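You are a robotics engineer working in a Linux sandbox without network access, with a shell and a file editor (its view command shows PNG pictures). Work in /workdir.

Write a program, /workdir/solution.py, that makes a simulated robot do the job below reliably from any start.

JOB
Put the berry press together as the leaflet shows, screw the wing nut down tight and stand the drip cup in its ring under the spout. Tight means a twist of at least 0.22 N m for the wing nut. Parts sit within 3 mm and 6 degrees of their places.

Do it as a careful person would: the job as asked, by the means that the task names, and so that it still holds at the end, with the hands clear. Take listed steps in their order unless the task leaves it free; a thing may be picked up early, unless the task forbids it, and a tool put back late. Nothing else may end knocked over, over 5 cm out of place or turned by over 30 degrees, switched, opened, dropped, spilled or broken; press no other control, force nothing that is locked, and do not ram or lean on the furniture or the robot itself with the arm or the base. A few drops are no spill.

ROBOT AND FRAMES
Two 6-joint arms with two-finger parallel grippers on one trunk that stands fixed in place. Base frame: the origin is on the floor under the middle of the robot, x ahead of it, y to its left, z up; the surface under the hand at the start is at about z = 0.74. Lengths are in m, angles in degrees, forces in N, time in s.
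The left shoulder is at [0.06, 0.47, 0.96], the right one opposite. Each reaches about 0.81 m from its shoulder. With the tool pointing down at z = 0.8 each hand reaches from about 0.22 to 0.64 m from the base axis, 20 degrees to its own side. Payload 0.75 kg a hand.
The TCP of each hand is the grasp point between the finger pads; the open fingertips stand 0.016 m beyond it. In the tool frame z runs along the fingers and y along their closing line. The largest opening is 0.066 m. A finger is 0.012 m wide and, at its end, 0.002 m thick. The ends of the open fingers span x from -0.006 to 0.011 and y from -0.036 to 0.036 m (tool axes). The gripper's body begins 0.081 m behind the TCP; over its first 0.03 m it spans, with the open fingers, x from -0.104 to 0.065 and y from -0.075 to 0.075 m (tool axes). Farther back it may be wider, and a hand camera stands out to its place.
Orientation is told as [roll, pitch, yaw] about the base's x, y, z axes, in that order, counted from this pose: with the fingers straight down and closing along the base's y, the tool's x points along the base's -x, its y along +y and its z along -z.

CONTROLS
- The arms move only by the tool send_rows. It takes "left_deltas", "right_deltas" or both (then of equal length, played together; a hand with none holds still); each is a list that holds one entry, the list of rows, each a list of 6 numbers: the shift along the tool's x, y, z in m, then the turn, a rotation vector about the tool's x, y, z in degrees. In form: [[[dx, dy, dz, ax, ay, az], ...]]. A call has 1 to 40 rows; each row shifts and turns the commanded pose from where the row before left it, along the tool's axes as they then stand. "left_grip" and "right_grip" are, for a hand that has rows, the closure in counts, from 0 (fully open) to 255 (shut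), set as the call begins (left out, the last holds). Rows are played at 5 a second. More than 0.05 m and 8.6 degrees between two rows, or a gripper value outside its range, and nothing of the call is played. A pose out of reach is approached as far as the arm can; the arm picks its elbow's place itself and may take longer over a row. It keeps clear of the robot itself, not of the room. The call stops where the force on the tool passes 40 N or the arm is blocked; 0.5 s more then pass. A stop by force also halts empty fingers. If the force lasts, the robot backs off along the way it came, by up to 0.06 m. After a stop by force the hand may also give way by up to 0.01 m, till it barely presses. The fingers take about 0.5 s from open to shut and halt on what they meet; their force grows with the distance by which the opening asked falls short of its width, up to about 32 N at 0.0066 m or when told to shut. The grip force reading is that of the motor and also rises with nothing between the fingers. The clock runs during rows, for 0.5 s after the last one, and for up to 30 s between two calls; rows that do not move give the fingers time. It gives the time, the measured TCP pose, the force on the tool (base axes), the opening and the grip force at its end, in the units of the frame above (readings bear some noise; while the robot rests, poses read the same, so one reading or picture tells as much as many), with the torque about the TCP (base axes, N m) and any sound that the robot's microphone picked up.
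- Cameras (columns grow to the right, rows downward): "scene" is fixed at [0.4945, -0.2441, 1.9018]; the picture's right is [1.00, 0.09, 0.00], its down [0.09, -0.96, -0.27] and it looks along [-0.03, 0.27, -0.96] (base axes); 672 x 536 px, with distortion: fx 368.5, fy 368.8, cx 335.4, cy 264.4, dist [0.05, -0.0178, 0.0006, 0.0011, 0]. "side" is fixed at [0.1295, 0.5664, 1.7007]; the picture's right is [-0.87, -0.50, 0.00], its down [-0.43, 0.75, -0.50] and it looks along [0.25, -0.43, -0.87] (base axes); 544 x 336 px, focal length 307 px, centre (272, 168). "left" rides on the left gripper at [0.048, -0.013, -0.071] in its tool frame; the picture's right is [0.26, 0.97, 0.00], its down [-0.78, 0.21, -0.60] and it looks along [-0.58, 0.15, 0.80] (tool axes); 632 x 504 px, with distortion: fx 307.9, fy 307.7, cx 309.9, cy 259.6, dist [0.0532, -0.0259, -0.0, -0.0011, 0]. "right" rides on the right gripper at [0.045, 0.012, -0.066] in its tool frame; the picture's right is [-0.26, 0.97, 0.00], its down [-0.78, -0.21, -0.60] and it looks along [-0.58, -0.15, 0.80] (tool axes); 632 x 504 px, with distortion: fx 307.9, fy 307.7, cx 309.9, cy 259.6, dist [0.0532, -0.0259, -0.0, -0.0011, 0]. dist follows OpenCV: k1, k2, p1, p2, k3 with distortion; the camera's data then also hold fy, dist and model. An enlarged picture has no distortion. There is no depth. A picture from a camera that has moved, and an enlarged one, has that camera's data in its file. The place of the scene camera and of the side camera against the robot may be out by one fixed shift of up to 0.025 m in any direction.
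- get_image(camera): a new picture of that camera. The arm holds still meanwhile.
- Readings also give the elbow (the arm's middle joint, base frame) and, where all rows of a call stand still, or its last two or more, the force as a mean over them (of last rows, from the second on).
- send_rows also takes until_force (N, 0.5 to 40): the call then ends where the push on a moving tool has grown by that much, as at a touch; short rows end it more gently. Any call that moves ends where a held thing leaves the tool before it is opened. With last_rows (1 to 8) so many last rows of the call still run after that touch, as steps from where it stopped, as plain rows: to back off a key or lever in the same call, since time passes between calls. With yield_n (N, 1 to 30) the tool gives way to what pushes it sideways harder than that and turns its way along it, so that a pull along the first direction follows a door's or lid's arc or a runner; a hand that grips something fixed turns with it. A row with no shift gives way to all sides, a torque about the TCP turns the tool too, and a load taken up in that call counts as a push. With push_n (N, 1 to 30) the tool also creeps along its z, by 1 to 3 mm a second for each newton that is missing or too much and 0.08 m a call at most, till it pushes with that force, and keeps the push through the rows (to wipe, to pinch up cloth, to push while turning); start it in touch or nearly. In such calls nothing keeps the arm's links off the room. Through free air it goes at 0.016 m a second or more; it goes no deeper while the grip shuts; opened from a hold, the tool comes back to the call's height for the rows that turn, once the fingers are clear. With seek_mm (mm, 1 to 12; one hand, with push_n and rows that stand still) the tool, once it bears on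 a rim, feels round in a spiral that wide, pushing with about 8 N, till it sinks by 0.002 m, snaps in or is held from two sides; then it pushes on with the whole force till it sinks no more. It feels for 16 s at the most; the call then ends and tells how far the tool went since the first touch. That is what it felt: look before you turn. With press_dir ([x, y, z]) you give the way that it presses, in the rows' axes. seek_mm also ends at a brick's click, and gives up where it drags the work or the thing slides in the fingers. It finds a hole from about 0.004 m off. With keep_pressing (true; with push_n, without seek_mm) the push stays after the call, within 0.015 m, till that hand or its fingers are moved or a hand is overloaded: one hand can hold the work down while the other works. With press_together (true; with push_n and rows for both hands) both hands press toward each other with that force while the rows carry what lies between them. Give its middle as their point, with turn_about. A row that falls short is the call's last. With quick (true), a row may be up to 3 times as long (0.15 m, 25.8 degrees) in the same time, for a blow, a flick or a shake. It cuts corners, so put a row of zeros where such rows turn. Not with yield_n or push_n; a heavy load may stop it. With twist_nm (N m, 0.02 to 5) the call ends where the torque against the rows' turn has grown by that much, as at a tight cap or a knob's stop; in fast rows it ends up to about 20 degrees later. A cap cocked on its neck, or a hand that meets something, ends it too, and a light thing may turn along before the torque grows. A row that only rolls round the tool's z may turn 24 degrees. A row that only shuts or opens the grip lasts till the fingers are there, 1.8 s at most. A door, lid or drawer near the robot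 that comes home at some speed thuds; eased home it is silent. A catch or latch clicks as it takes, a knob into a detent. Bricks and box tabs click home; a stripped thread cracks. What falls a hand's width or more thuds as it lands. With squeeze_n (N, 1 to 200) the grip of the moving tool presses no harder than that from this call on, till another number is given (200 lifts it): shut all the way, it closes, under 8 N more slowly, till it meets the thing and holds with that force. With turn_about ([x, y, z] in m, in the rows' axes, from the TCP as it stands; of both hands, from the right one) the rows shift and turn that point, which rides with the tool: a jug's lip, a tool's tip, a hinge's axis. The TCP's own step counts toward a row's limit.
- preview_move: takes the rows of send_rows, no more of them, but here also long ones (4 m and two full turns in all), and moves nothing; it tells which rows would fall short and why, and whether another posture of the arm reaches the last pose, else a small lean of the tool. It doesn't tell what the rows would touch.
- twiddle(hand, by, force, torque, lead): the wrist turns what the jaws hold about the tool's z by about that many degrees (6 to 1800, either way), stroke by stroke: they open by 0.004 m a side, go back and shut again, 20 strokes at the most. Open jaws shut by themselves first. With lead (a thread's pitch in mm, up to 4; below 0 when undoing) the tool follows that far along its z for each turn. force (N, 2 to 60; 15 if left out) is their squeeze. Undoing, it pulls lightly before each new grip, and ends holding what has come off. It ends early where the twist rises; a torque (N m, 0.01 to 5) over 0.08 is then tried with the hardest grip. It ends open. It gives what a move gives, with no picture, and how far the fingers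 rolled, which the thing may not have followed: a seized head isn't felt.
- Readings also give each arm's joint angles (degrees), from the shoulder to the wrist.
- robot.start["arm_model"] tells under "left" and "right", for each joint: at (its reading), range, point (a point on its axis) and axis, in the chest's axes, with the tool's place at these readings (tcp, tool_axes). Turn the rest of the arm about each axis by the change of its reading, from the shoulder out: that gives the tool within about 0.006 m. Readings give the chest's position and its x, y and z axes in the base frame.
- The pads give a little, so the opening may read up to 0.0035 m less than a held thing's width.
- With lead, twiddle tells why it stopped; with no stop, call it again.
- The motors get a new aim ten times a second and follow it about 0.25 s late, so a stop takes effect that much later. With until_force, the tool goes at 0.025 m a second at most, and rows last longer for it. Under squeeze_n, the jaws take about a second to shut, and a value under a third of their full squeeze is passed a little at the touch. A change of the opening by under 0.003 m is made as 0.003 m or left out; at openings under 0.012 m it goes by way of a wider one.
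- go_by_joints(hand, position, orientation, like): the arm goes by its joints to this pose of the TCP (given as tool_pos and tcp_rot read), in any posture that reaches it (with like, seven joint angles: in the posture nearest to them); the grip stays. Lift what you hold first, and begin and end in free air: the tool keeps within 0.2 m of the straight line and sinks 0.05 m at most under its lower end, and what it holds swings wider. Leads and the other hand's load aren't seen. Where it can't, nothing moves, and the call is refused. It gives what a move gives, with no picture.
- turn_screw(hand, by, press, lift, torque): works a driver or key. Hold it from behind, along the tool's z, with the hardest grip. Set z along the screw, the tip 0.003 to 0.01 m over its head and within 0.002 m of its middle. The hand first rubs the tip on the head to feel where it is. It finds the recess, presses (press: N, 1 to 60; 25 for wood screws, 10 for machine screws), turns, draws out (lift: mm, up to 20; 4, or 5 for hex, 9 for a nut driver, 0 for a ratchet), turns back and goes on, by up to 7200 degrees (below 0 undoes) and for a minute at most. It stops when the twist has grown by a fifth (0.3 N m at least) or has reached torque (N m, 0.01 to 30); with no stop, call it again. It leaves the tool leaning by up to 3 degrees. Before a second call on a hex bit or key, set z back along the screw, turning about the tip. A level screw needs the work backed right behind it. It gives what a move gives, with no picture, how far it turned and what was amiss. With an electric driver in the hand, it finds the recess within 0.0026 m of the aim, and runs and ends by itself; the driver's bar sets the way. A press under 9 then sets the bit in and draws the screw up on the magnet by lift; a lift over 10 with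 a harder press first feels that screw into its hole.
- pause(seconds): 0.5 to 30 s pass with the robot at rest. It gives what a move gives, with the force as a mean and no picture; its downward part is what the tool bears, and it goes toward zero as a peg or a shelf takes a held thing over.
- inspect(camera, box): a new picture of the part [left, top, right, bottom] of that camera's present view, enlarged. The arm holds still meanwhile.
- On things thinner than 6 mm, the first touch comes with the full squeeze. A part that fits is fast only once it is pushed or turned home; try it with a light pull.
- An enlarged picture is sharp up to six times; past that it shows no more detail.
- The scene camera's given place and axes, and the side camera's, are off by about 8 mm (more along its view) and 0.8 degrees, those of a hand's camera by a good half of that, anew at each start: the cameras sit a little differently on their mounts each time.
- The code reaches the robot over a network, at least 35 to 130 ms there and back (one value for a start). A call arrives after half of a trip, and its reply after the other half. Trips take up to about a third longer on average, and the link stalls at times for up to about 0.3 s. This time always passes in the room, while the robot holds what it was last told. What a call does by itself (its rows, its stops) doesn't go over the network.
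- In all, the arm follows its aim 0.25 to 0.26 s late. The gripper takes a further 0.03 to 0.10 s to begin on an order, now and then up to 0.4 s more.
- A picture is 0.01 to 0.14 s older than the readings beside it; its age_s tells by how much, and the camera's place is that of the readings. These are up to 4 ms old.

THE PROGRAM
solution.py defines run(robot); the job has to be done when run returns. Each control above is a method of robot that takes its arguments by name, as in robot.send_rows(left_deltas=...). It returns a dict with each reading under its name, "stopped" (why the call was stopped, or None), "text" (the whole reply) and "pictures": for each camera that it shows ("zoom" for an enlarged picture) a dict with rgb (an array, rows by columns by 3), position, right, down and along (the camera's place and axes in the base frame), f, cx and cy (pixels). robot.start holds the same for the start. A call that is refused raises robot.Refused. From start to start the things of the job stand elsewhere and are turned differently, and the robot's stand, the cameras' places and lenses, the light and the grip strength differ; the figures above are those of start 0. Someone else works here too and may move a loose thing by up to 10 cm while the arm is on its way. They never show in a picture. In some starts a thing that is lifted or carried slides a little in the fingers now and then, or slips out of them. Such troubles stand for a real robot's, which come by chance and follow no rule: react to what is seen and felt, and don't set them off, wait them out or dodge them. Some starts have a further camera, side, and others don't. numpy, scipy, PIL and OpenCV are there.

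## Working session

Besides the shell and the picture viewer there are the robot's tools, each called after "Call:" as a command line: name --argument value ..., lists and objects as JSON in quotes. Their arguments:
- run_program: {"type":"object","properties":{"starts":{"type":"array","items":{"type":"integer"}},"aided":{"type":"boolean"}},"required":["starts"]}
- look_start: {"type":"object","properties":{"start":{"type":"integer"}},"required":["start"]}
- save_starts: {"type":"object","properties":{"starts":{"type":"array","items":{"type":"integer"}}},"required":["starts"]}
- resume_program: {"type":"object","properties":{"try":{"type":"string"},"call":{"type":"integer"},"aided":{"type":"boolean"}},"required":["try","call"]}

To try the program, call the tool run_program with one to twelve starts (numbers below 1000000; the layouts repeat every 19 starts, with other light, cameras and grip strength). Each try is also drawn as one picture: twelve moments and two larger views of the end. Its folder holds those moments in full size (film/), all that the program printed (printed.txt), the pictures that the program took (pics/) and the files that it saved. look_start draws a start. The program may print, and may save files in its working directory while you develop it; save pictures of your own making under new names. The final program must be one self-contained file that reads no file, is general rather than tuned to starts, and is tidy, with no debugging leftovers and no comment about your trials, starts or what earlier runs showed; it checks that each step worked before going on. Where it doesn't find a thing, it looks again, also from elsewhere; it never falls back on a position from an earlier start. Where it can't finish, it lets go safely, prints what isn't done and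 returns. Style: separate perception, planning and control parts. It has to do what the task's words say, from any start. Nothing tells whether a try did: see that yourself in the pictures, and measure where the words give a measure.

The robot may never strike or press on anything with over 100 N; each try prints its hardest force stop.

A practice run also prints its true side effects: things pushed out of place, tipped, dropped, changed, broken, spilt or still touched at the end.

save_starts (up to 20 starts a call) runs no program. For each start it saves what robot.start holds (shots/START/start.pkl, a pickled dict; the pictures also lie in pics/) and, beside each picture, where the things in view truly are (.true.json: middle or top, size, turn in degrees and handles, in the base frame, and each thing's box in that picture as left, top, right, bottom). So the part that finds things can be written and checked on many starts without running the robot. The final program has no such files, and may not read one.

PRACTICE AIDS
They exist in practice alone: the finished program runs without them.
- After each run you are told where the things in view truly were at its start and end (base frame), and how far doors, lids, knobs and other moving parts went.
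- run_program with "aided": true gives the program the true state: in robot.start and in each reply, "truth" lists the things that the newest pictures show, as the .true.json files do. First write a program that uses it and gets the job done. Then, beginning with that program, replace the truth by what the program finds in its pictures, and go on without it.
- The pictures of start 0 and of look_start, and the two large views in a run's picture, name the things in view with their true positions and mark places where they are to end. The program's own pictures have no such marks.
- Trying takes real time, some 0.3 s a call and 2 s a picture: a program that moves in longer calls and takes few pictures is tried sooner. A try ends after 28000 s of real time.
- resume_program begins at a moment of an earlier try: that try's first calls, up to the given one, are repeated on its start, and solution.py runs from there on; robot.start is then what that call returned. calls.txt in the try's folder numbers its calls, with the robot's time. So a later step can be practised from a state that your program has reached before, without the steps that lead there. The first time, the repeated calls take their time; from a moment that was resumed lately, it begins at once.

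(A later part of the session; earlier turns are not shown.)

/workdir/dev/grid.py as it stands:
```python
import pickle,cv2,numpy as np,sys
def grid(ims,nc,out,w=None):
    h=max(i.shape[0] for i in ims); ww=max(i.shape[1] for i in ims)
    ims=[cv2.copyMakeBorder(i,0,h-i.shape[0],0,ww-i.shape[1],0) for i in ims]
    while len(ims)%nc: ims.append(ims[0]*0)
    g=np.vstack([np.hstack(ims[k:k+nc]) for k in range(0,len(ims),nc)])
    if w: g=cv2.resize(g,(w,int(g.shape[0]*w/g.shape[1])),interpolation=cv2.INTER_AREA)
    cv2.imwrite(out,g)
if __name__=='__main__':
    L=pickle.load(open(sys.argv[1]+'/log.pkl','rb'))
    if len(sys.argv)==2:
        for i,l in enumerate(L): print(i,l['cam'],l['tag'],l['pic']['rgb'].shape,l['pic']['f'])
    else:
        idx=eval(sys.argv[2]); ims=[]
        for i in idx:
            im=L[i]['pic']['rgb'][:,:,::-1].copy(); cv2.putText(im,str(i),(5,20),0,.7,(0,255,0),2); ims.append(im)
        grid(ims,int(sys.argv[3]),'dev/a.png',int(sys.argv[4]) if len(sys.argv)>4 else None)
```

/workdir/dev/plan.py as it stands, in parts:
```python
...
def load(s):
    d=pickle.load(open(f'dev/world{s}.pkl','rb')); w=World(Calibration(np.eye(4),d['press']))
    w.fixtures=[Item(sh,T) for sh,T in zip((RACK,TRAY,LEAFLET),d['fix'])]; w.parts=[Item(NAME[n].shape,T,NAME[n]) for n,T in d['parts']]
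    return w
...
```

```bash
cd /workdir; cat src/42_planner.py src/50_arm.py; cat dev/plan.py dev/dbg.py dev/worlds.py dev/build.py
```

```text
# ======================================================================================
# Planning: grasps, reach and clearance
# ======================================================================================

TRUNK = Item(Shape({None: [box((-300, 175), (-620, 620), (500, 838))]}), np.eye(4))
APPROACH = 40 * MM
GAPS = np.array([11, 7.5, 4.5]) * MM
NEVER = np.inf


class Grasps:
    """The ways to hold a kind of part: poses of the tool in the part's frame, widths and costs."""

    def __init__(self, kind):
        rows = []
        for point, closing, width, cost in kind.pinches:
            across = turn(Z * (closing or 0) * DEG) @ X
            for tilt in np.arange(-130, 131, 10) * DEG if kind is STAVE else np.arange(-60, 61, 10) * DEG:
                ahead = turn(across * tilt) @ -Z
                R, pad = np.c_[np.cross(across, ahead), across, ahead], np.array(point) * MM
                pad[2] = max(pad[2], (1.6 + 7 * math.cos(tilt) + 5 * abs(math.sin(tilt))) * MM)
                if kind is STAVE and closing and abs(tilt) > 25 * DEG:
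                    pad[0] = -3 * MM * np.sign(ahead[0])
                rows.append((frame(pad - R @ PAD, R), width * MM, cost))
        self.tools, self.widths, self.costs = map(np.array, zip(*rows))


grasps_of = functools.lru_cache(maxsize=None)(Grasps)


def posture_cost(kin, tools):
    """How awkward it is for an arm to take these poses; NEVER where it cannot."""
    q = kin.solve(tools)
    fold, roll, pitch = (q[..., 2] - kin.bend) / DEG, np.abs(q[..., 3]) / DEG, q[..., 4] / DEG
    able = (kin.margin(q) > 4 * DEG) & (fold > 20) & (fold < 138) & (roll < 125) & (pitch > 14)
    cost = (np.maximum(50 - fold, 0) / 28) ** 2 + (np.maximum(35 - pitch, 0) / 25) ** 2 + 0.3 * (roll / 90) ** 2
    return np.where(able, cost, NEVER)


def raised(tools, vector):
    tools = np.array(tools)
    tools[..., :3, 3] += vector
    return tools


def backed(tools, distance):
    return raised(tools, -distance * np.asarray(tools)[..., :3, 2])


def clearance(points, radii, items, floor=TABLE_Z, enough=40 * MM):
    """The least gap between the balls and the items or the table, for each row of balls."""
    gaps = np.minimum(points[..., 2] - radii - floor, enough)
    radii = np.broadcast_to(radii, gaps.shape)
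    for item in items:
        near = np.linalg.norm(points - item.middle, axis=-1) < item.shape.radius + radii + enough
        if near.any():
            gaps[near] = np.minimum(gaps[near], item.distance(points[near]) - radii[near])
    return gaps.min(-1)


def hand_at(tools, opening):
    """The hand's balls at each of the poses."""
    middles, radii = hand_balls(round(min(opening, FULL_OPENING) / MM))
    return np.array([apply(T, middles) for T in tools]), radii


def crowding(tools, opening, items):
    """Cost of the hand's nearness to things at the poses. It may come close to what is under the fingertips."""
    points, radii = hand_at(tools, opening)
    if clearance(points, radii, items, enough=8 * MM).min() < 0.4 * MM:
        return NEVER
    gap = clearance(points + 4.5 * MM * Z, radii, items, enough=8 * MM).min()
    return NEVER if gap < 1.2 * MM else (max(5 * MM - gap, 0) / (3 * MM)) ** 2


class Options:
    """What it costs an arm to hold a part at each of some poses, with each grasp.

    Reach is reckoned at once; check(tool, width, pose index) adds the cost of crowding on demand.
    """

    def __init__(self, kin, kind, poses, rises, check):
        self.grasps, self.poses, self.check, self.details = grasps_of(kind), np.array(poses), check, {}
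        self.tools = self.poses[None] @ self.grasps.tools[:, None]
        lean = np.arccos(np.clip(-self.tools[..., 2, 2], -1, 1)) / DEG
        upside = self.tools[..., 2, 0] < 0
        stages = [raised(self.tools, rise) for rise in rises] + [backed(self.tools, APPROACH)]
        self.cost = (np.max([posture_cost(kin, tools) for tools in stages], axis=0)
                     + np.where(lean < 73, (lean / 50) ** 2 * np.where(upside, 1.2, 0.7), NEVER))

    def confirm(self, g):
        """Checks the cheapest pose for a grasp; tells whether that had been done before."""
        k = self.cost[g].argmin()
        if (g, k) in self.details:
            return True
        extra, self.details[g, k] = self.check(self.tools[g, k], self.grasps.widths[g], k)
        self.cost[g, k] += extra
        return False

    def checked_costs(self):
        """The least cost for each grasp, with its own cost."""
        for g in range(len(self.cost)):
            while self.cost[g].min() < NEVER and not self.confirm(g):
                pass
        return self.cost.min(1) + self.grasps.costs


class Move:
    """One arm takes a part and sets it down at a goal."""

    def __init__(self, hand, part, goal, g, take, put):
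        i, k = take.cost[g].argmin(), put.cost[g].argmin()
        self.hand, self.part, self.goal, self.index = hand, part, goal, k
        self.cost = take.cost[g, i] + put.cost[g, k] + take.grasps.costs[g]
        self.grasp, self.width = take.grasps.tools[g], take.grasps.widths[g]
        self.hold = inverse(part.T) @ take.tools[g, i]
        self.seat = put.poses[k]
        (self.opening, self.lift), self.release = take.details[g, i], put.details[g, k]


class Planner:
    def __init__(self, world, kinematics):
        self.world, self.kinematics = world, kinematics

    def obstacles(self, without=()):
        return self.world.items(without) + [TRUNK]

    def widest_opening(self, tools, width, items, gaps):
        """Cost and opening of the fingers for coming to a part or leaving it."""
        choices = [(crowding(tools, width + 2 * gap, items) + 0.35 * k, min(width + 2 * gap, FULL_OPENING))
                   for k, gap in enumerate(gaps)]
        return min(choices)

    def take_options(self, hand, part, T=None):
        """The options for picking a part up where it is, or where it would be at T."""
        kin, body = self.kinematics[hand], Item(part.shape, part.T if T is None else T, part.kind)
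        others = self.obstacles([part])
        level = self.world.misfit(part.kind, body.T) * Z
        body.T = shifted(body.T, -level)
        points = apply(body.T, part.kind.points)
        touching = min(clearance(points, 0.0, others), 1 * MM) - 1 * MM
        outward = unit((body.middle - self.world.press[:3, 3]) * [1, 1, 0])

        def check(tool, width, _):
            tool = shifted(tool, -level)
            cost, opening = self.widest_opening([backed(tool, APPROACH * s) for s in (0, 0.3, 0.65, 1)], width,
                                                others + [body], GAPS)
            for extra, first in enumerate((12 * MM * Z, -25 * MM * tool[:3, 2], 30 * MM * outward + 6 * MM * Z)):
                lift = [first, first + 25 * MM * Z, first + 55 * MM * Z]
                tools = [shifted(tool, step) for step in lift]
                if (cost < NEVER and posture_cost(kin, np.array(tools)).max() < NEVER
                        and clearance(points + np.array([first / 2] + lift)[:, None], 0.0, others).min() > touching
                        and crowding(tools, width, others) < NEVER):
                    return cost + 0.5 * extra, (opening, lift)
            return NEVER, None

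        return Options(kin, part.kind, shifted(body.T, level) @ part.kind.turns, [0 * Z, 60 * MM * Z], check)

    def put_options(self, hand, part, goals, extra=()):
        """The options for setting a part down at any of the goals, which differ only in their seats."""
        others = self.obstacles([part]) + list(extra)
        seats, rises = [goal.seat @ T for goal in goals for T in goal.turns], goals[0].rises

        def check(tool, width, k):
            going = crowding([shifted(tool, rise) for rise in rises], width, others)
            if going == NEVER:
                return NEVER, None
            cost, opening = self.widest_opening([backed(tool, APPROACH * s) for s in (0, 0.3, 0.65, 1)], width,
                                                others + [Item(part.shape, seats[k])], GAPS[1:])
            return max(going, cost), opening

        return Options(self.kinematics[hand], part.kind, seats, rises, check)

    @staticmethod
    def cheapest(pairs):
        """Of entries (hand, part, goal, take options, put options), the cheapest move, or None."""
        while pairs:
            totals = np.array([take.cost.min(1) + put.cost.min(1) + take.grasps.costs for *_, take, put in pairs])
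            k, g = np.unravel_index(totals.argmin(), totals.shape)
            if totals[k, g] == NEVER:
                break
            hand, part, goal, take, put = pairs[k]
            if put.confirm(g) and take.confirm(g):
                return Move(hand, part, goal, g, take, put)
        return None

    def hardest_first(self, goals):
        """Sorts the goals of one step so that those come first which their neighbours would hinder most."""
        def hardship(goal):
            sample = Item(goal.kind.shape, goal.seat, goal.kind)
            neighbours = [Item(other.kind.shape, other.seat) for other in goals if other is not goal]
            alone, among = (min(self.put_options(hand, sample, [goal], extra).checked_costs().min() for hand in HANDS)
                            for extra in ((), neighbours))
            return min(among, 6) + alone

        return sorted(goals, key=hardship, reverse=True) if len(goals) > 1 else goals

    def plan(self, parts, goal, hands=HANDS):
        """The cheapest move that brings one of the parts to the goal, or nearer to it by way of a free spot."""
        puts = {hand: self.put_options(hand, parts[0], [goal]) for hand in HANDS}
        takes = {(hand, part): self.take_options(hand, part) for hand in hands for part in parts}
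        direct = self.cheapest([(hand, part, goal, take, puts[hand]) for (hand, part), take in takes.items()])
        if direct is not None and direct.cost < 4.5:
            return direct
        relay = self.relay(takes, puts)
        return min((move for move in (direct, relay) if move is not None), key=lambda move: move.cost, default=None)

    def relay(self, takes, puts):
        """The cheapest move to a free spot, counting the move onward from there."""
        (_, sample), *_ = takes
        kind, onward = sample.kind, NEVER
        yaws = np.arange(0, 180, 22.5) * DEG if kind.fold else [0.0]
        spots = [Goal("a free spot", kind, upright(place, yaw), hover=45 * MM)
                 for place in self.free_places(kind, [sample] if len(takes) <= 2 else []) for yaw in yaws]
        if not spots:
            return None
        for hand, put in puts.items():
            again = self.put_options(hand, sample, spots).cost + put.checked_costs()[:, None]
            onward = np.minimum(onward, again.min(0).reshape(len(spots), -1).min(1))
        firsts = {hand: self.put_options(hand, sample, spots) for hand, _ in takes}
        count = len(kind.turns)
        for first in firsts.values():
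            first.cost += np.repeat(onward, count) + 1.5
        for _ in range(12):
            move = self.cheapest([(hand, part, None, take, firsts[hand]) for (hand, part), take in takes.items()])
            if move is None:
                break
            move.goal = spots[move.index // count]
            if self.cheapest([(hand, move.part, None, self.take_options(hand, move.part, move.goal.seat), put)
                              for hand, put in puts.items()]):
                return move
            for first in firsts.values():
                first.cost.reshape(len(first.cost), len(spots), count)[:, move.index // count] = NEVER
        return None

    def free_places(self, kind, without):
        """Level places for a part with room round it, within the ground that the things on the table span."""
        corners = np.vstack([apply(item.T, item.shape.solids[0].corners)[:, :2]
                             for item in self.world.items(self.world.parts) if item.shape is not LEAFLET])
        sides = ConvexHull(corners).equations
        grid = np.array([(x, y, TABLE_Z) for x in np.arange(0.24, 0.66, 0.02) for y in np.arange(-0.45, 0.451, 0.025)])
        grid = grid[(grid[:, :2] @ sides[:, :2].T + sides[:, 2]).max(1) < -5 * MM]
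        grid[:, 2] = self.world.ground(grid, slabs_only=True)
        ring = np.array([[math.cos(a), math.sin(a), 0] for a in np.arange(12) * math.pi / 6])
        reach = kind.radius + 8 * MM
        level = np.ptp(self.world.ground(grid[:, None] + np.vstack([reach * ring, 0.5 * reach * ring])), axis=1) == 0
        column = np.array([kind.radius * ring + Z * z for z in np.arange(24, 110, 12) * MM]).reshape(-1, 3)
        roomy = clearance(grid[:, None] + column, 0.0, self.obstacles(without)) > 22 * MM
        low = [item for item in self.world.parts if item not in without]
        return grid[level & roomy & (clearance(grid[:, None] + kind.radius * ring + 4 * MM * Z, 0.0, low, 0) > 22 * MM)]

    def route(self, arm, target):
        """Joint vectors that take an arm to the target's, high over the table and clear of everything."""
        start, items = arm.aimed_q, self.obstacles([arm.held])
        middles, radii = hand_balls(round(arm.opening / MM))
        if arm.held is not None:
            carried = apply(inverse(arm.grasp), arm.held.kind.points[::2])
            middles, radii = np.vstack([middles, carried]), np.r_[radii, np.full(len(carried), 2 * MM)]
        radii = np.r_[radii, np.full(3, 45 * MM)]

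        def slack(path):
            count = np.ceil(np.abs(np.diff(path, axis=0)).max(1) / (3 * DEG)).astype(int) + 1
            chains = [arm.kin.chain(q) for a, b, n in zip(path, path[1:], count) for q in np.linspace(a, b, n)]
            points = np.array([np.vstack([apply(T, middles), np.linspace(joints[2], joints[3], 4)[1:]])
                               for T, joints, _ in chains])
            gaps = clearance(points, radii, items, TABLE_Z + 75 * MM, 30 * MM)
            way = np.r_[0, np.cumsum(np.linalg.norm(np.diff(points[:, 0], axis=0), axis=1))]
            needed = np.minimum(gaps[0] + 0.2 * way, gaps[-1] + 0.2 * (way[-1] - way)) - 2 * MM
            return (gaps - np.minimum(needed, 25 * MM)).min()

        lifts = np.array([(0, up, fold, 0, 0, 0) for up, fold in ((0, 0), (-9, 0), (-20, 10), (-22, 0), (-42, 22))]) * DEG
        paths = [np.array([start, start + a, target + b, target]) for a in lifts for b in lifts]
        paths = sorted((path for path in paths if arm.kin.margin(path[1:3]).min() > 0 and path[1:3, 2].max() < 152 * DEG),
                       key=lambda path: np.abs(np.diff(path[:, :3], axis=0)).max(1).sum())
        rated = []
        for path in paths:
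            rated.append((slack(path), path))
            if rated[-1][0] >= 0:
                break
        worst, path = max(rated, key=lambda pair: pair[0], default=(-NEVER, None))
        if worst < -12 * MM:
            raise Trouble(f"there is no clear way for the {arm.name} arm")
        return path[1:]

    def vantages(self, arm, point, distance, margin):
        """Poses of the tool, with their costs, from which its camera looks at a point."""
        cameras = []
        for slope, azimuth, roll in itertools.product((12, 28, 44), range(0, 360, 30), range(0, 360, 30)):
            R = turn(Z * azimuth * DEG) @ turn(Y * slope * DEG) @ turn(Z * roll * DEG) @ TOOL_DOWN
            cameras.append(frame(point - distance * R[:, 2], R @ turn(-X * 14 * DEG)))
        tools = np.array(cameras) @ inverse(arm.camera)
        costs = posture_cost(arm.kin, tools)
        for k in np.flatnonzero(costs < NEVER):
            if clearance(*hand_at(tools[k:k + 1], arm.opening), self.obstacles(), TABLE_Z + 50 * MM, margin)[0] < margin:
                costs[k] = NEVER
        return tools[costs < NEVER], costs[costs < NEVER]
# ======================================================================================
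# Control: moving one arm
# ======================================================================================

class Arm:
    """Moves one arm along paths of true joint angles.

    The joints are soft and stick, so each motor is aimed a little ahead of its joint:
    by half its dead band toward where it is going, and by a learnt sag.
    """

    HALF_BAND = np.array([0.08, 0.75, 0.40, 0.25, 0.18, 0.22]) * DEG

    def __init__(self, robot, name):
        self.robot, self.name = robot, name
        self.kin = Kinematics(robot.start["arm_model"][name], robot.start["chest position"])
        self.calibration = None
        self.reply = robot.start
        self.command = self.read_pose
        self.camera = inverse(self.read_pose) @ camera_frame(robot.start["pictures"][name])
        self.sag, self.side = np.zeros(6), np.zeros(6)
        self.aim = self.kin.solve(self.read_pose)
        self.held, self.grasp = None, None

    @property
    def offsets(self):
        return np.zeros(6) if self.calibration is None else self.calibration.offsets[self.name]

    @property
    def read_pose(self):
        return tool_frame(self.reply[self.name + "_tool_pos"], self.reply[self.name + "_tcp_rot"])

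    @property
    def q(self):
        read = self.kin.joints(self.reply[self.name + "_joint angles"])
        fine = self.kin.solve(self.read_pose)
        return (fine if np.all(np.abs(fine - read) < 0.5 * DEG) else read) + self.offsets

    @property
    def pose(self):
        return self.kin.forward(self.q)

    @property
    def aimed_q(self):
        return self.aim + self.offsets

    @property
    def opening(self):
        return self.reply[self.name + "_width"]

    def _send(self, commands, rest, **options):
        rows = []
        for T in commands:
            step, self.command = inverse(self.command) @ T, T
            rows.append([*step[:3, 3].tolist(), *(turn_vector(step[:3, :3]) / DEG).tolist()])
        rows += [[0.0] * 6] * rest
        for first in range(0, len(rows), 40):
            self.reply = self.robot.send_rows(**{self.name + "_deltas": [rows[first:first + 40]]}, **options)
            if self.reply["stopped"]:
                reason = self.reply["stopped"]
                self._resync()
                raise Trouble(f"the {self.name} arm stopped: {reason}")

    def _resync(self):
        """Takes up the command from where the arm is, after it has not done what was sent."""
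        self.command, self.aim = self.read_pose, self.q - self.offsets
        self.sag, self.side = np.zeros(6), np.zeros(6)

    def follow(self, path, stride=30 * MM, free=True, rest=1):
        """Goes through a list of joint vectors, at most a stride for each row.

        In free air the arm learns its sag from where it ends.
        """
        path = np.asarray(path) - self.offsets
        if np.isnan(path).any():
            raise Trouble(f"the {self.name} arm cannot reach")
        commands, anchor = [], self.q - self.offsets if free else self.aim
        for q in self._paced(self.aim, path, stride):
            going = np.abs(q - anchor) > 0.12 * DEG
            self.side, anchor = np.where(going, np.sign(q - anchor), self.side), np.where(going, q, anchor)
            commands.append(self.kin.forward(q + self.sag + self.side * self.HALF_BAND))
        self.aim = path[-1]
        self._send(self._within_limits(commands), rest)
        if free:
            miss = self.aim - (self.q - self.offsets)
            if np.linalg.norm(self.kin.forward(self.aim)[:3, 3] - self.read_pose[:3, 3]) > 30 * MM:
                self._resync()
                raise Trouble(f"the {self.name} arm did not get there")
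            self.sag = np.clip(self.sag + 0.7 * miss, -3 * DEG, 3 * DEG)

    def _paced(self, start, path, stride):
        """Joint vectors, one for each row, that start and end gently."""
        fine = [start]
        for q in path:
            count = int(np.abs(q - fine[-1]).max() / (3 * DEG)) + 1
            fine += list(np.linspace(fine[-1], q, count + 1)[1:])
        fine = np.array(fine)
        places = np.array([self.kin.forward(q)[:3, 3] for q in fine])
        lengths = np.maximum(np.linalg.norm(np.diff(places, axis=0), axis=1),
                             np.abs(np.diff(fine, axis=0)).max(1) * 0.2) + 1e-9
        marks = np.r_[0, np.cumsum(lengths)]
        speeds = np.ones(math.ceil(marks[-1] / stride) + (marks[-1] > stride))
        speeds[[0, -1]] = 0.5
        wanted = np.cumsum(speeds) / speeds.sum() * marks[-1]
        return np.stack([np.interp(wanted, marks, joint) for joint in fine.T], 1)

    def _within_limits(self, commands):
        """Splits the steps that are longer than a row may be."""
        result = []
        for T in commands:
            last = result[-1] if result else self.command
            step = step_between(last, T)
            count = int(max(np.linalg.norm(step[:3]) / (48 * MM), np.linalg.norm(step[3:]) / (8.4 * DEG))) + 1
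            result += [moved(last, step * (k + 1) / count) for k in range(count)]
        return result

    def through(self, poses, stride=12 * MM, free=True, rest=1):
        """Goes on straight lines through the poses."""
        fine = [self.kin.forward(self.aimed_q)]
        for T in poses:
            fine += between(fine[-1], T, 8 * MM)
        path = self.kin.solve(np.array(fine))
        if not np.all(np.abs(np.diff(path, axis=0)) < 30 * DEG):
            raise Trouble(f"the {self.name} arm cannot reach")
        self.follow(path[1:], stride, free, rest)

    def miss(self, T, point):
        """How far a point that rides with the tool is from where it would be at pose T."""
        return apply(self.pose, point) - apply(T, point)

    def settle(self, T, point=PAD, tolerance=1.5 * MM, tries=8):
        """Nudges the arm in free air till the point is within tolerance."""
        for _ in range(tries):
            if (np.linalg.norm(self.miss(T, point)) < tolerance
                    and np.linalg.norm(step_between(self.pose, T)[3:]) < 1.2 * DEG):
                return
            self.through([T])

    def set_opening(self, opening):
        counts = int(np.clip(round(255 * (1 - opening / FULL_OPENING)), 0, 255))
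        self._send([], 3, **{self.name + "_grip": counts})
import sys,time; sys.path.insert(0,'dev')
from det import *
st=pickle.load(open('shots/0/start.pkl','rb')); KIN={h:Kinematics(st['arm_model'][h],st['chest position']) for h in HANDS}
def load(s):
    d=pickle.load(open(f'dev/world{s}.pkl','rb')); w=World(Calibration(np.eye(4),d['press']))
    w.fixtures=[Item(sh,T) for sh,T in zip((RACK,TRAY,LEAFLET),d['fix'])]; w.parts=[Item(NAME[n].shape,T,NAME[n]) for n,T in d['parts']]
    return w
def desc(m):
    a=m.part.T@m.hold; b=m.seat@m.grasp; f=lambda T:f"{math.copysign(angle_between(T[:3,2],-Z),T[2,0])/DEG:.0f}"
    return f"{m.goal.name.replace('stave ','S').replace('a free spot','RELAY')[:5]}:{m.hand[0]} {m.cost:.1f} w{m.width*1000:.0f}z{apply(m.grasp,PAD)[2]*1000:.0f} t{f(a)}/{f(b)}"
if __name__=='__main__':
  for s in eval(sys.argv[1]):
    w=load(s); P=Planner(w,KIN); out=[]; t=time.time()
    for step in leaflet_goals(w.press):
        for goal in P.hardest_first(step):
            for k in range(3):
                parts=[q for q in w.parts if q.kind is goal.kind and not q.placed]
                m=P.plan(parts,goal) if parts else None
                if m is None: out.append(f'**{goal.name} NONE {[np.round(q.middle,2).tolist() for q in parts]}'); break
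                out.append(desc(m)); m.part.T=m.seat
                if m.goal is goal: m.part.placed=True; break
    print(s,f'{time.time()-t:.0f}s',' | '.join(out),flush=True)
import pickle, time, os
DBG=dict(n=0,t0=time.time(),truth=None,live=os.path.basename(os.getcwd())!='workdir',calls=0)
def r1(v,k=1000,d=1): return np.round(np.asarray(v,float)*k,d).tolist()
def rs(s): return f'{r1(s[:3])}mm {r1(s[3:],1/DEG)}deg'
def log(*a): print(f"[{time.time()-DBG['t0']:.0f} c{DBG['calls']}]",*a,flush=True)
def snap(tag,view,items,others=()):
    if not DBG['live']: return
    DBG['n']+=1; im=np.ascontiguousarray(view.raw[:,:,::-1])
    for shape,T in items:
        c=Contour(view,shape,T,others,700)
        for p,cr in zip(c.pixels,c.crease): cv2.circle(im,(int(p[0]*8),int(p[1]*8)),6,(255,255,0) if cr else (0,255,0),-1,cv2.LINE_AA,3)
    s=f"{DBG['n']} c{DBG['calls']} {tag}"; cv2.putText(im,s,(4,18),0,.6,(0,0,0),4); cv2.putText(im,s,(4,18),0,.6,(0,255,255),1)
    cv2.imwrite(f"s{DBG['n']:03d}.jpg",im,[1,85])
def keep(tag,**k):
    if DBG['live']: pickle.dump(k,open(f"k{DBG['calls']:04d}_{tag}.pkl",'wb'))
class Spy:
    def __init__(s,robot): s.r=robot; s.start=robot.start; s.Refused=robot.Refused
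    def __getattr__(s,name):
        def f(**k):
            DBG['calls']+=1; r=getattr(s.r,name)(**k)
            if r.get('truth'): DBG['truth']=r['truth']
            return r
        return f
import sys,time; sys.path.insert(0,'dev')
from det import *
for s in eval(sys.argv[1]):
    p,truth,wide=pickle.load(open(f'dev/mos{s}.pkl','rb')); v,w=survey(p)
    d=np.median([min((q.middle-t['centre'] for q in w.parts if q.kind is NAME[t['name']]),key=np.linalg.norm) for t in truth],0); d[2]=0
    pickle.dump(dict(press=shifted(w.press,-d),fix=[shifted(i.T,-d) for i in w.fixtures],parts=[(q.kind.name,shifted(q.T,-d)) for q in w.parts]),open(f'dev/world{s}.pkl','wb'))
import glob,sys,re
src='\n\n\n'.join(open(f).read().rstrip('\n') for f in sorted(glob.glob('/workdir/src/*.py')))+'\n'
dbg=open('/workdir/dev/dbg.py').read()
open('/workdir/dev/core.py','w').write(src+'\n\n'+dbg)
if len(sys.argv)>1 and sys.argv[1]=='final':
    open('/workdir/solution.py','w').write(''.join(l for l in src.splitlines(True) if not l.rstrip().endswith('#D')))
elif len(sys.argv)>1:
    open('/workdir/solution.py','w').write(src+'\n\n'+dbg+'\n\n'+'\n\n'.join(open(f).read() for f in sys.argv[1:] if f!='debug'))
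```

View /workdir/start0/pics/000_scene.png

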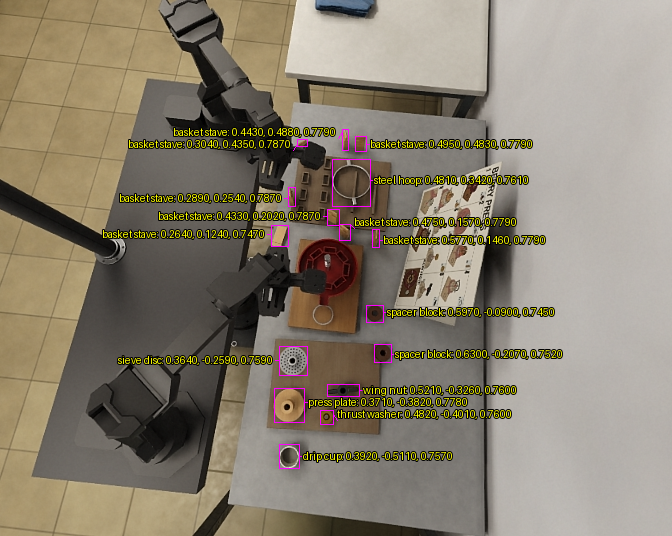

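```bash
cd /workdir; cat dev/det.py dev/viz.py dev/e_mosaic.py; ls; ls runs; python3 - <<'E'
import pickle,numpy as np,cv2
ims=[]
for s in (2,4,12,8):
    p,truth,wide=pickle.load(open(f'dev/mos{s}.pkl','rb'))
    im=p['rgb'][:, 300:1850, ::-1]; ims.append(cv2.resize(im,None,fx=.62,fy=.62,interpolation=cv2.INTER_AREA))
cv2.imwrite('/tmp/v.jpg',np.vstack([np.hstack(ims[:2]),np.hstack(ims[2:])]))
E
```

```text
import sys,time; sys.path.insert(0,'dev')
from core import *; from viz import *
NAME={k.name:k for k in KINDS}; NAME['basket stave']=STAVE; NAME['steel hoop']=HOOP
def survey(p):
    v=View(p,white_point(p['rgb'][250:750,400:1700]))
    cal=find_press(v); v.T=cal.scene; w=World(cal)
    find_fixtures(v,w); detect_all(v,w)
    return v,w
def report(s,w,truth):
    pairs=[]
    for t in truth:
        c=[q for q in w.parts if q.kind is NAME[t['name']]]
        q=min(c,key=lambda q:np.linalg.norm(q.middle-t['centre'])) if c else None
        pairs.append((t,q))
    d=np.array([q.middle-t['centre'] for t,q in pairs if q]); P=np.array([t['centre'] for t,q in pairs if q]); ok=np.linalg.norm(d-np.median(d,0),axis=1)<.02
    A=np.c_[np.ones(len(P)),P[:,:2]]; C=np.linalg.lstsq(A[ok],d[ok],rcond=None)[0]; C[:,2]=0
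    out=[]
    for t,q in pairs:
        if q is None: out.append(f"MISSING {t['name']}"); continue
        e=(q.middle-t['centre']-np.r_[1,t['centre'][:2]]@C)*1000; tilt=angle_between(q.T[:3,2],Z)/DEG
        ye=wrap(heading(q.T)/DEG-t['yaw'],180) if q.kind.fold and t['tilt']<25 else 0
        if np.linalg.norm(e)>4 or abs(tilt-t['tilt'])>6 or abs(ye)>7 or q.merit<.55: out.append(f"{t['name']}@{t['centre'][:2]} e{np.round(e)} tilt {tilt:.0f}/{t['tilt']} yaw {ye:.0f} m{q.merit:.2f}")
    print(s,len(w.fixtures),len(w.parts),'|'.join(out),flush=True)
if __name__=='__main__':
    for s in eval(sys.argv[1]):
        p,truth,wide=pickle.load(open(f'dev/mos{s}.pkl','rb')); t=time.time()
        v,w=survey(p); print(round(time.time()-t),end='s '); report(s,w,truth)
        im=draw(v,[(i.shape,i.T,(0,255,0)) for i in w.fixtures+w.parts],k=1)
        cv2.imwrite(f'dev/det{s}.png',im[100:900,100:2000])
import cv2, numpy as np, pickle
import core as C
from grid import grid
def draw(view,items,others=(),k=2,crop=None,im=None):
    if im is None: im=cv2.resize(view.raw[:,:,::-1],None,fx=k,fy=k,interpolation=cv2.INTER_CUBIC)
    allp=[]
    for shape,T,col in items:
        c=C.Contour(view,shape,T,others,2000)
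        for p,cr in zip(c.pixels,c.crease):
            q=(p+0.5)*k-0.5
            cv2.circle(im,(int(q[0]*8),int(q[1]*8)),8,col if not cr else (255,255,0),-1,cv2.LINE_AA,3)
        allp.append(c.pixels)
    if crop:
        p=np.vstack(allp)
        if len(p):
            m=(p.min(0)+p.max(0))/2*k; h=crop//2
            x=int(np.clip(m[0],h,max(h,im.shape[1]-h))); y=int(np.clip(m[1],h,max(h,im.shape[0]-h))); im=im[y-h:y+h,x-h:x+h]
    return im
def label(im,s,y=16):
    im=np.ascontiguousarray(im); cv2.putText(im,s,(4,y),0,.5,(0,0,0),3); cv2.putText(im,s,(4,y),0,.5,(0,255,0),1); return im
def run(robot):
    e=Exp(robot)
    park={'left':np.radians([35,-30,75,0,100,0]),'right':np.radians([-35,-30,75,0,100,0])}
    for h in HANDS: e.goq(h,park[h])
    c=e.pic('scene','all')
    if 'side' in robot.start['pictures']: e.pic('side','all')
    v=View(c,np.ones(3)); H,W=c['rgb'].shape[:2]
    px=v.project(np.array([[x,y,z] for x in(.16,.86) for y in(-.78,.78) for z in (.74,.82)]))
    lo=np.maximum(px.min(0),0); hi=np.minimum(px.max(0),[W,H]); size=np.array([W,H])/3.5
    n=np.ceil((hi-lo-8)/(size-8)).astype(int)
    for u in np.linspace(lo[0],hi[0]-size[0],n[0]):
        for w in np.linspace(lo[1],hi[1]-size[1],n[1]): e.pic('scene','tile',[u,w,u+size[0],w+size[1]])
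    for h in HANDS: e.pic(h,'park')
    e.save()
dev
pics
runs
shots
solution.py
src
start0
002_start11
003_start18
004_start18
006_start18
006_start3
006_start7
007_start0
007_start18
008_start0
008_start7
009_start1
009_start20
010_start1
010_start20
011_start0
011_start1
011_start2
011_start3
011_start4
011_start5
011_start6
011_start7
011_start8
011_start9
012_start10
012_start11
012_start12
012_start13
012_start14
012_start15
012_start16
012_start17
012_start18
```

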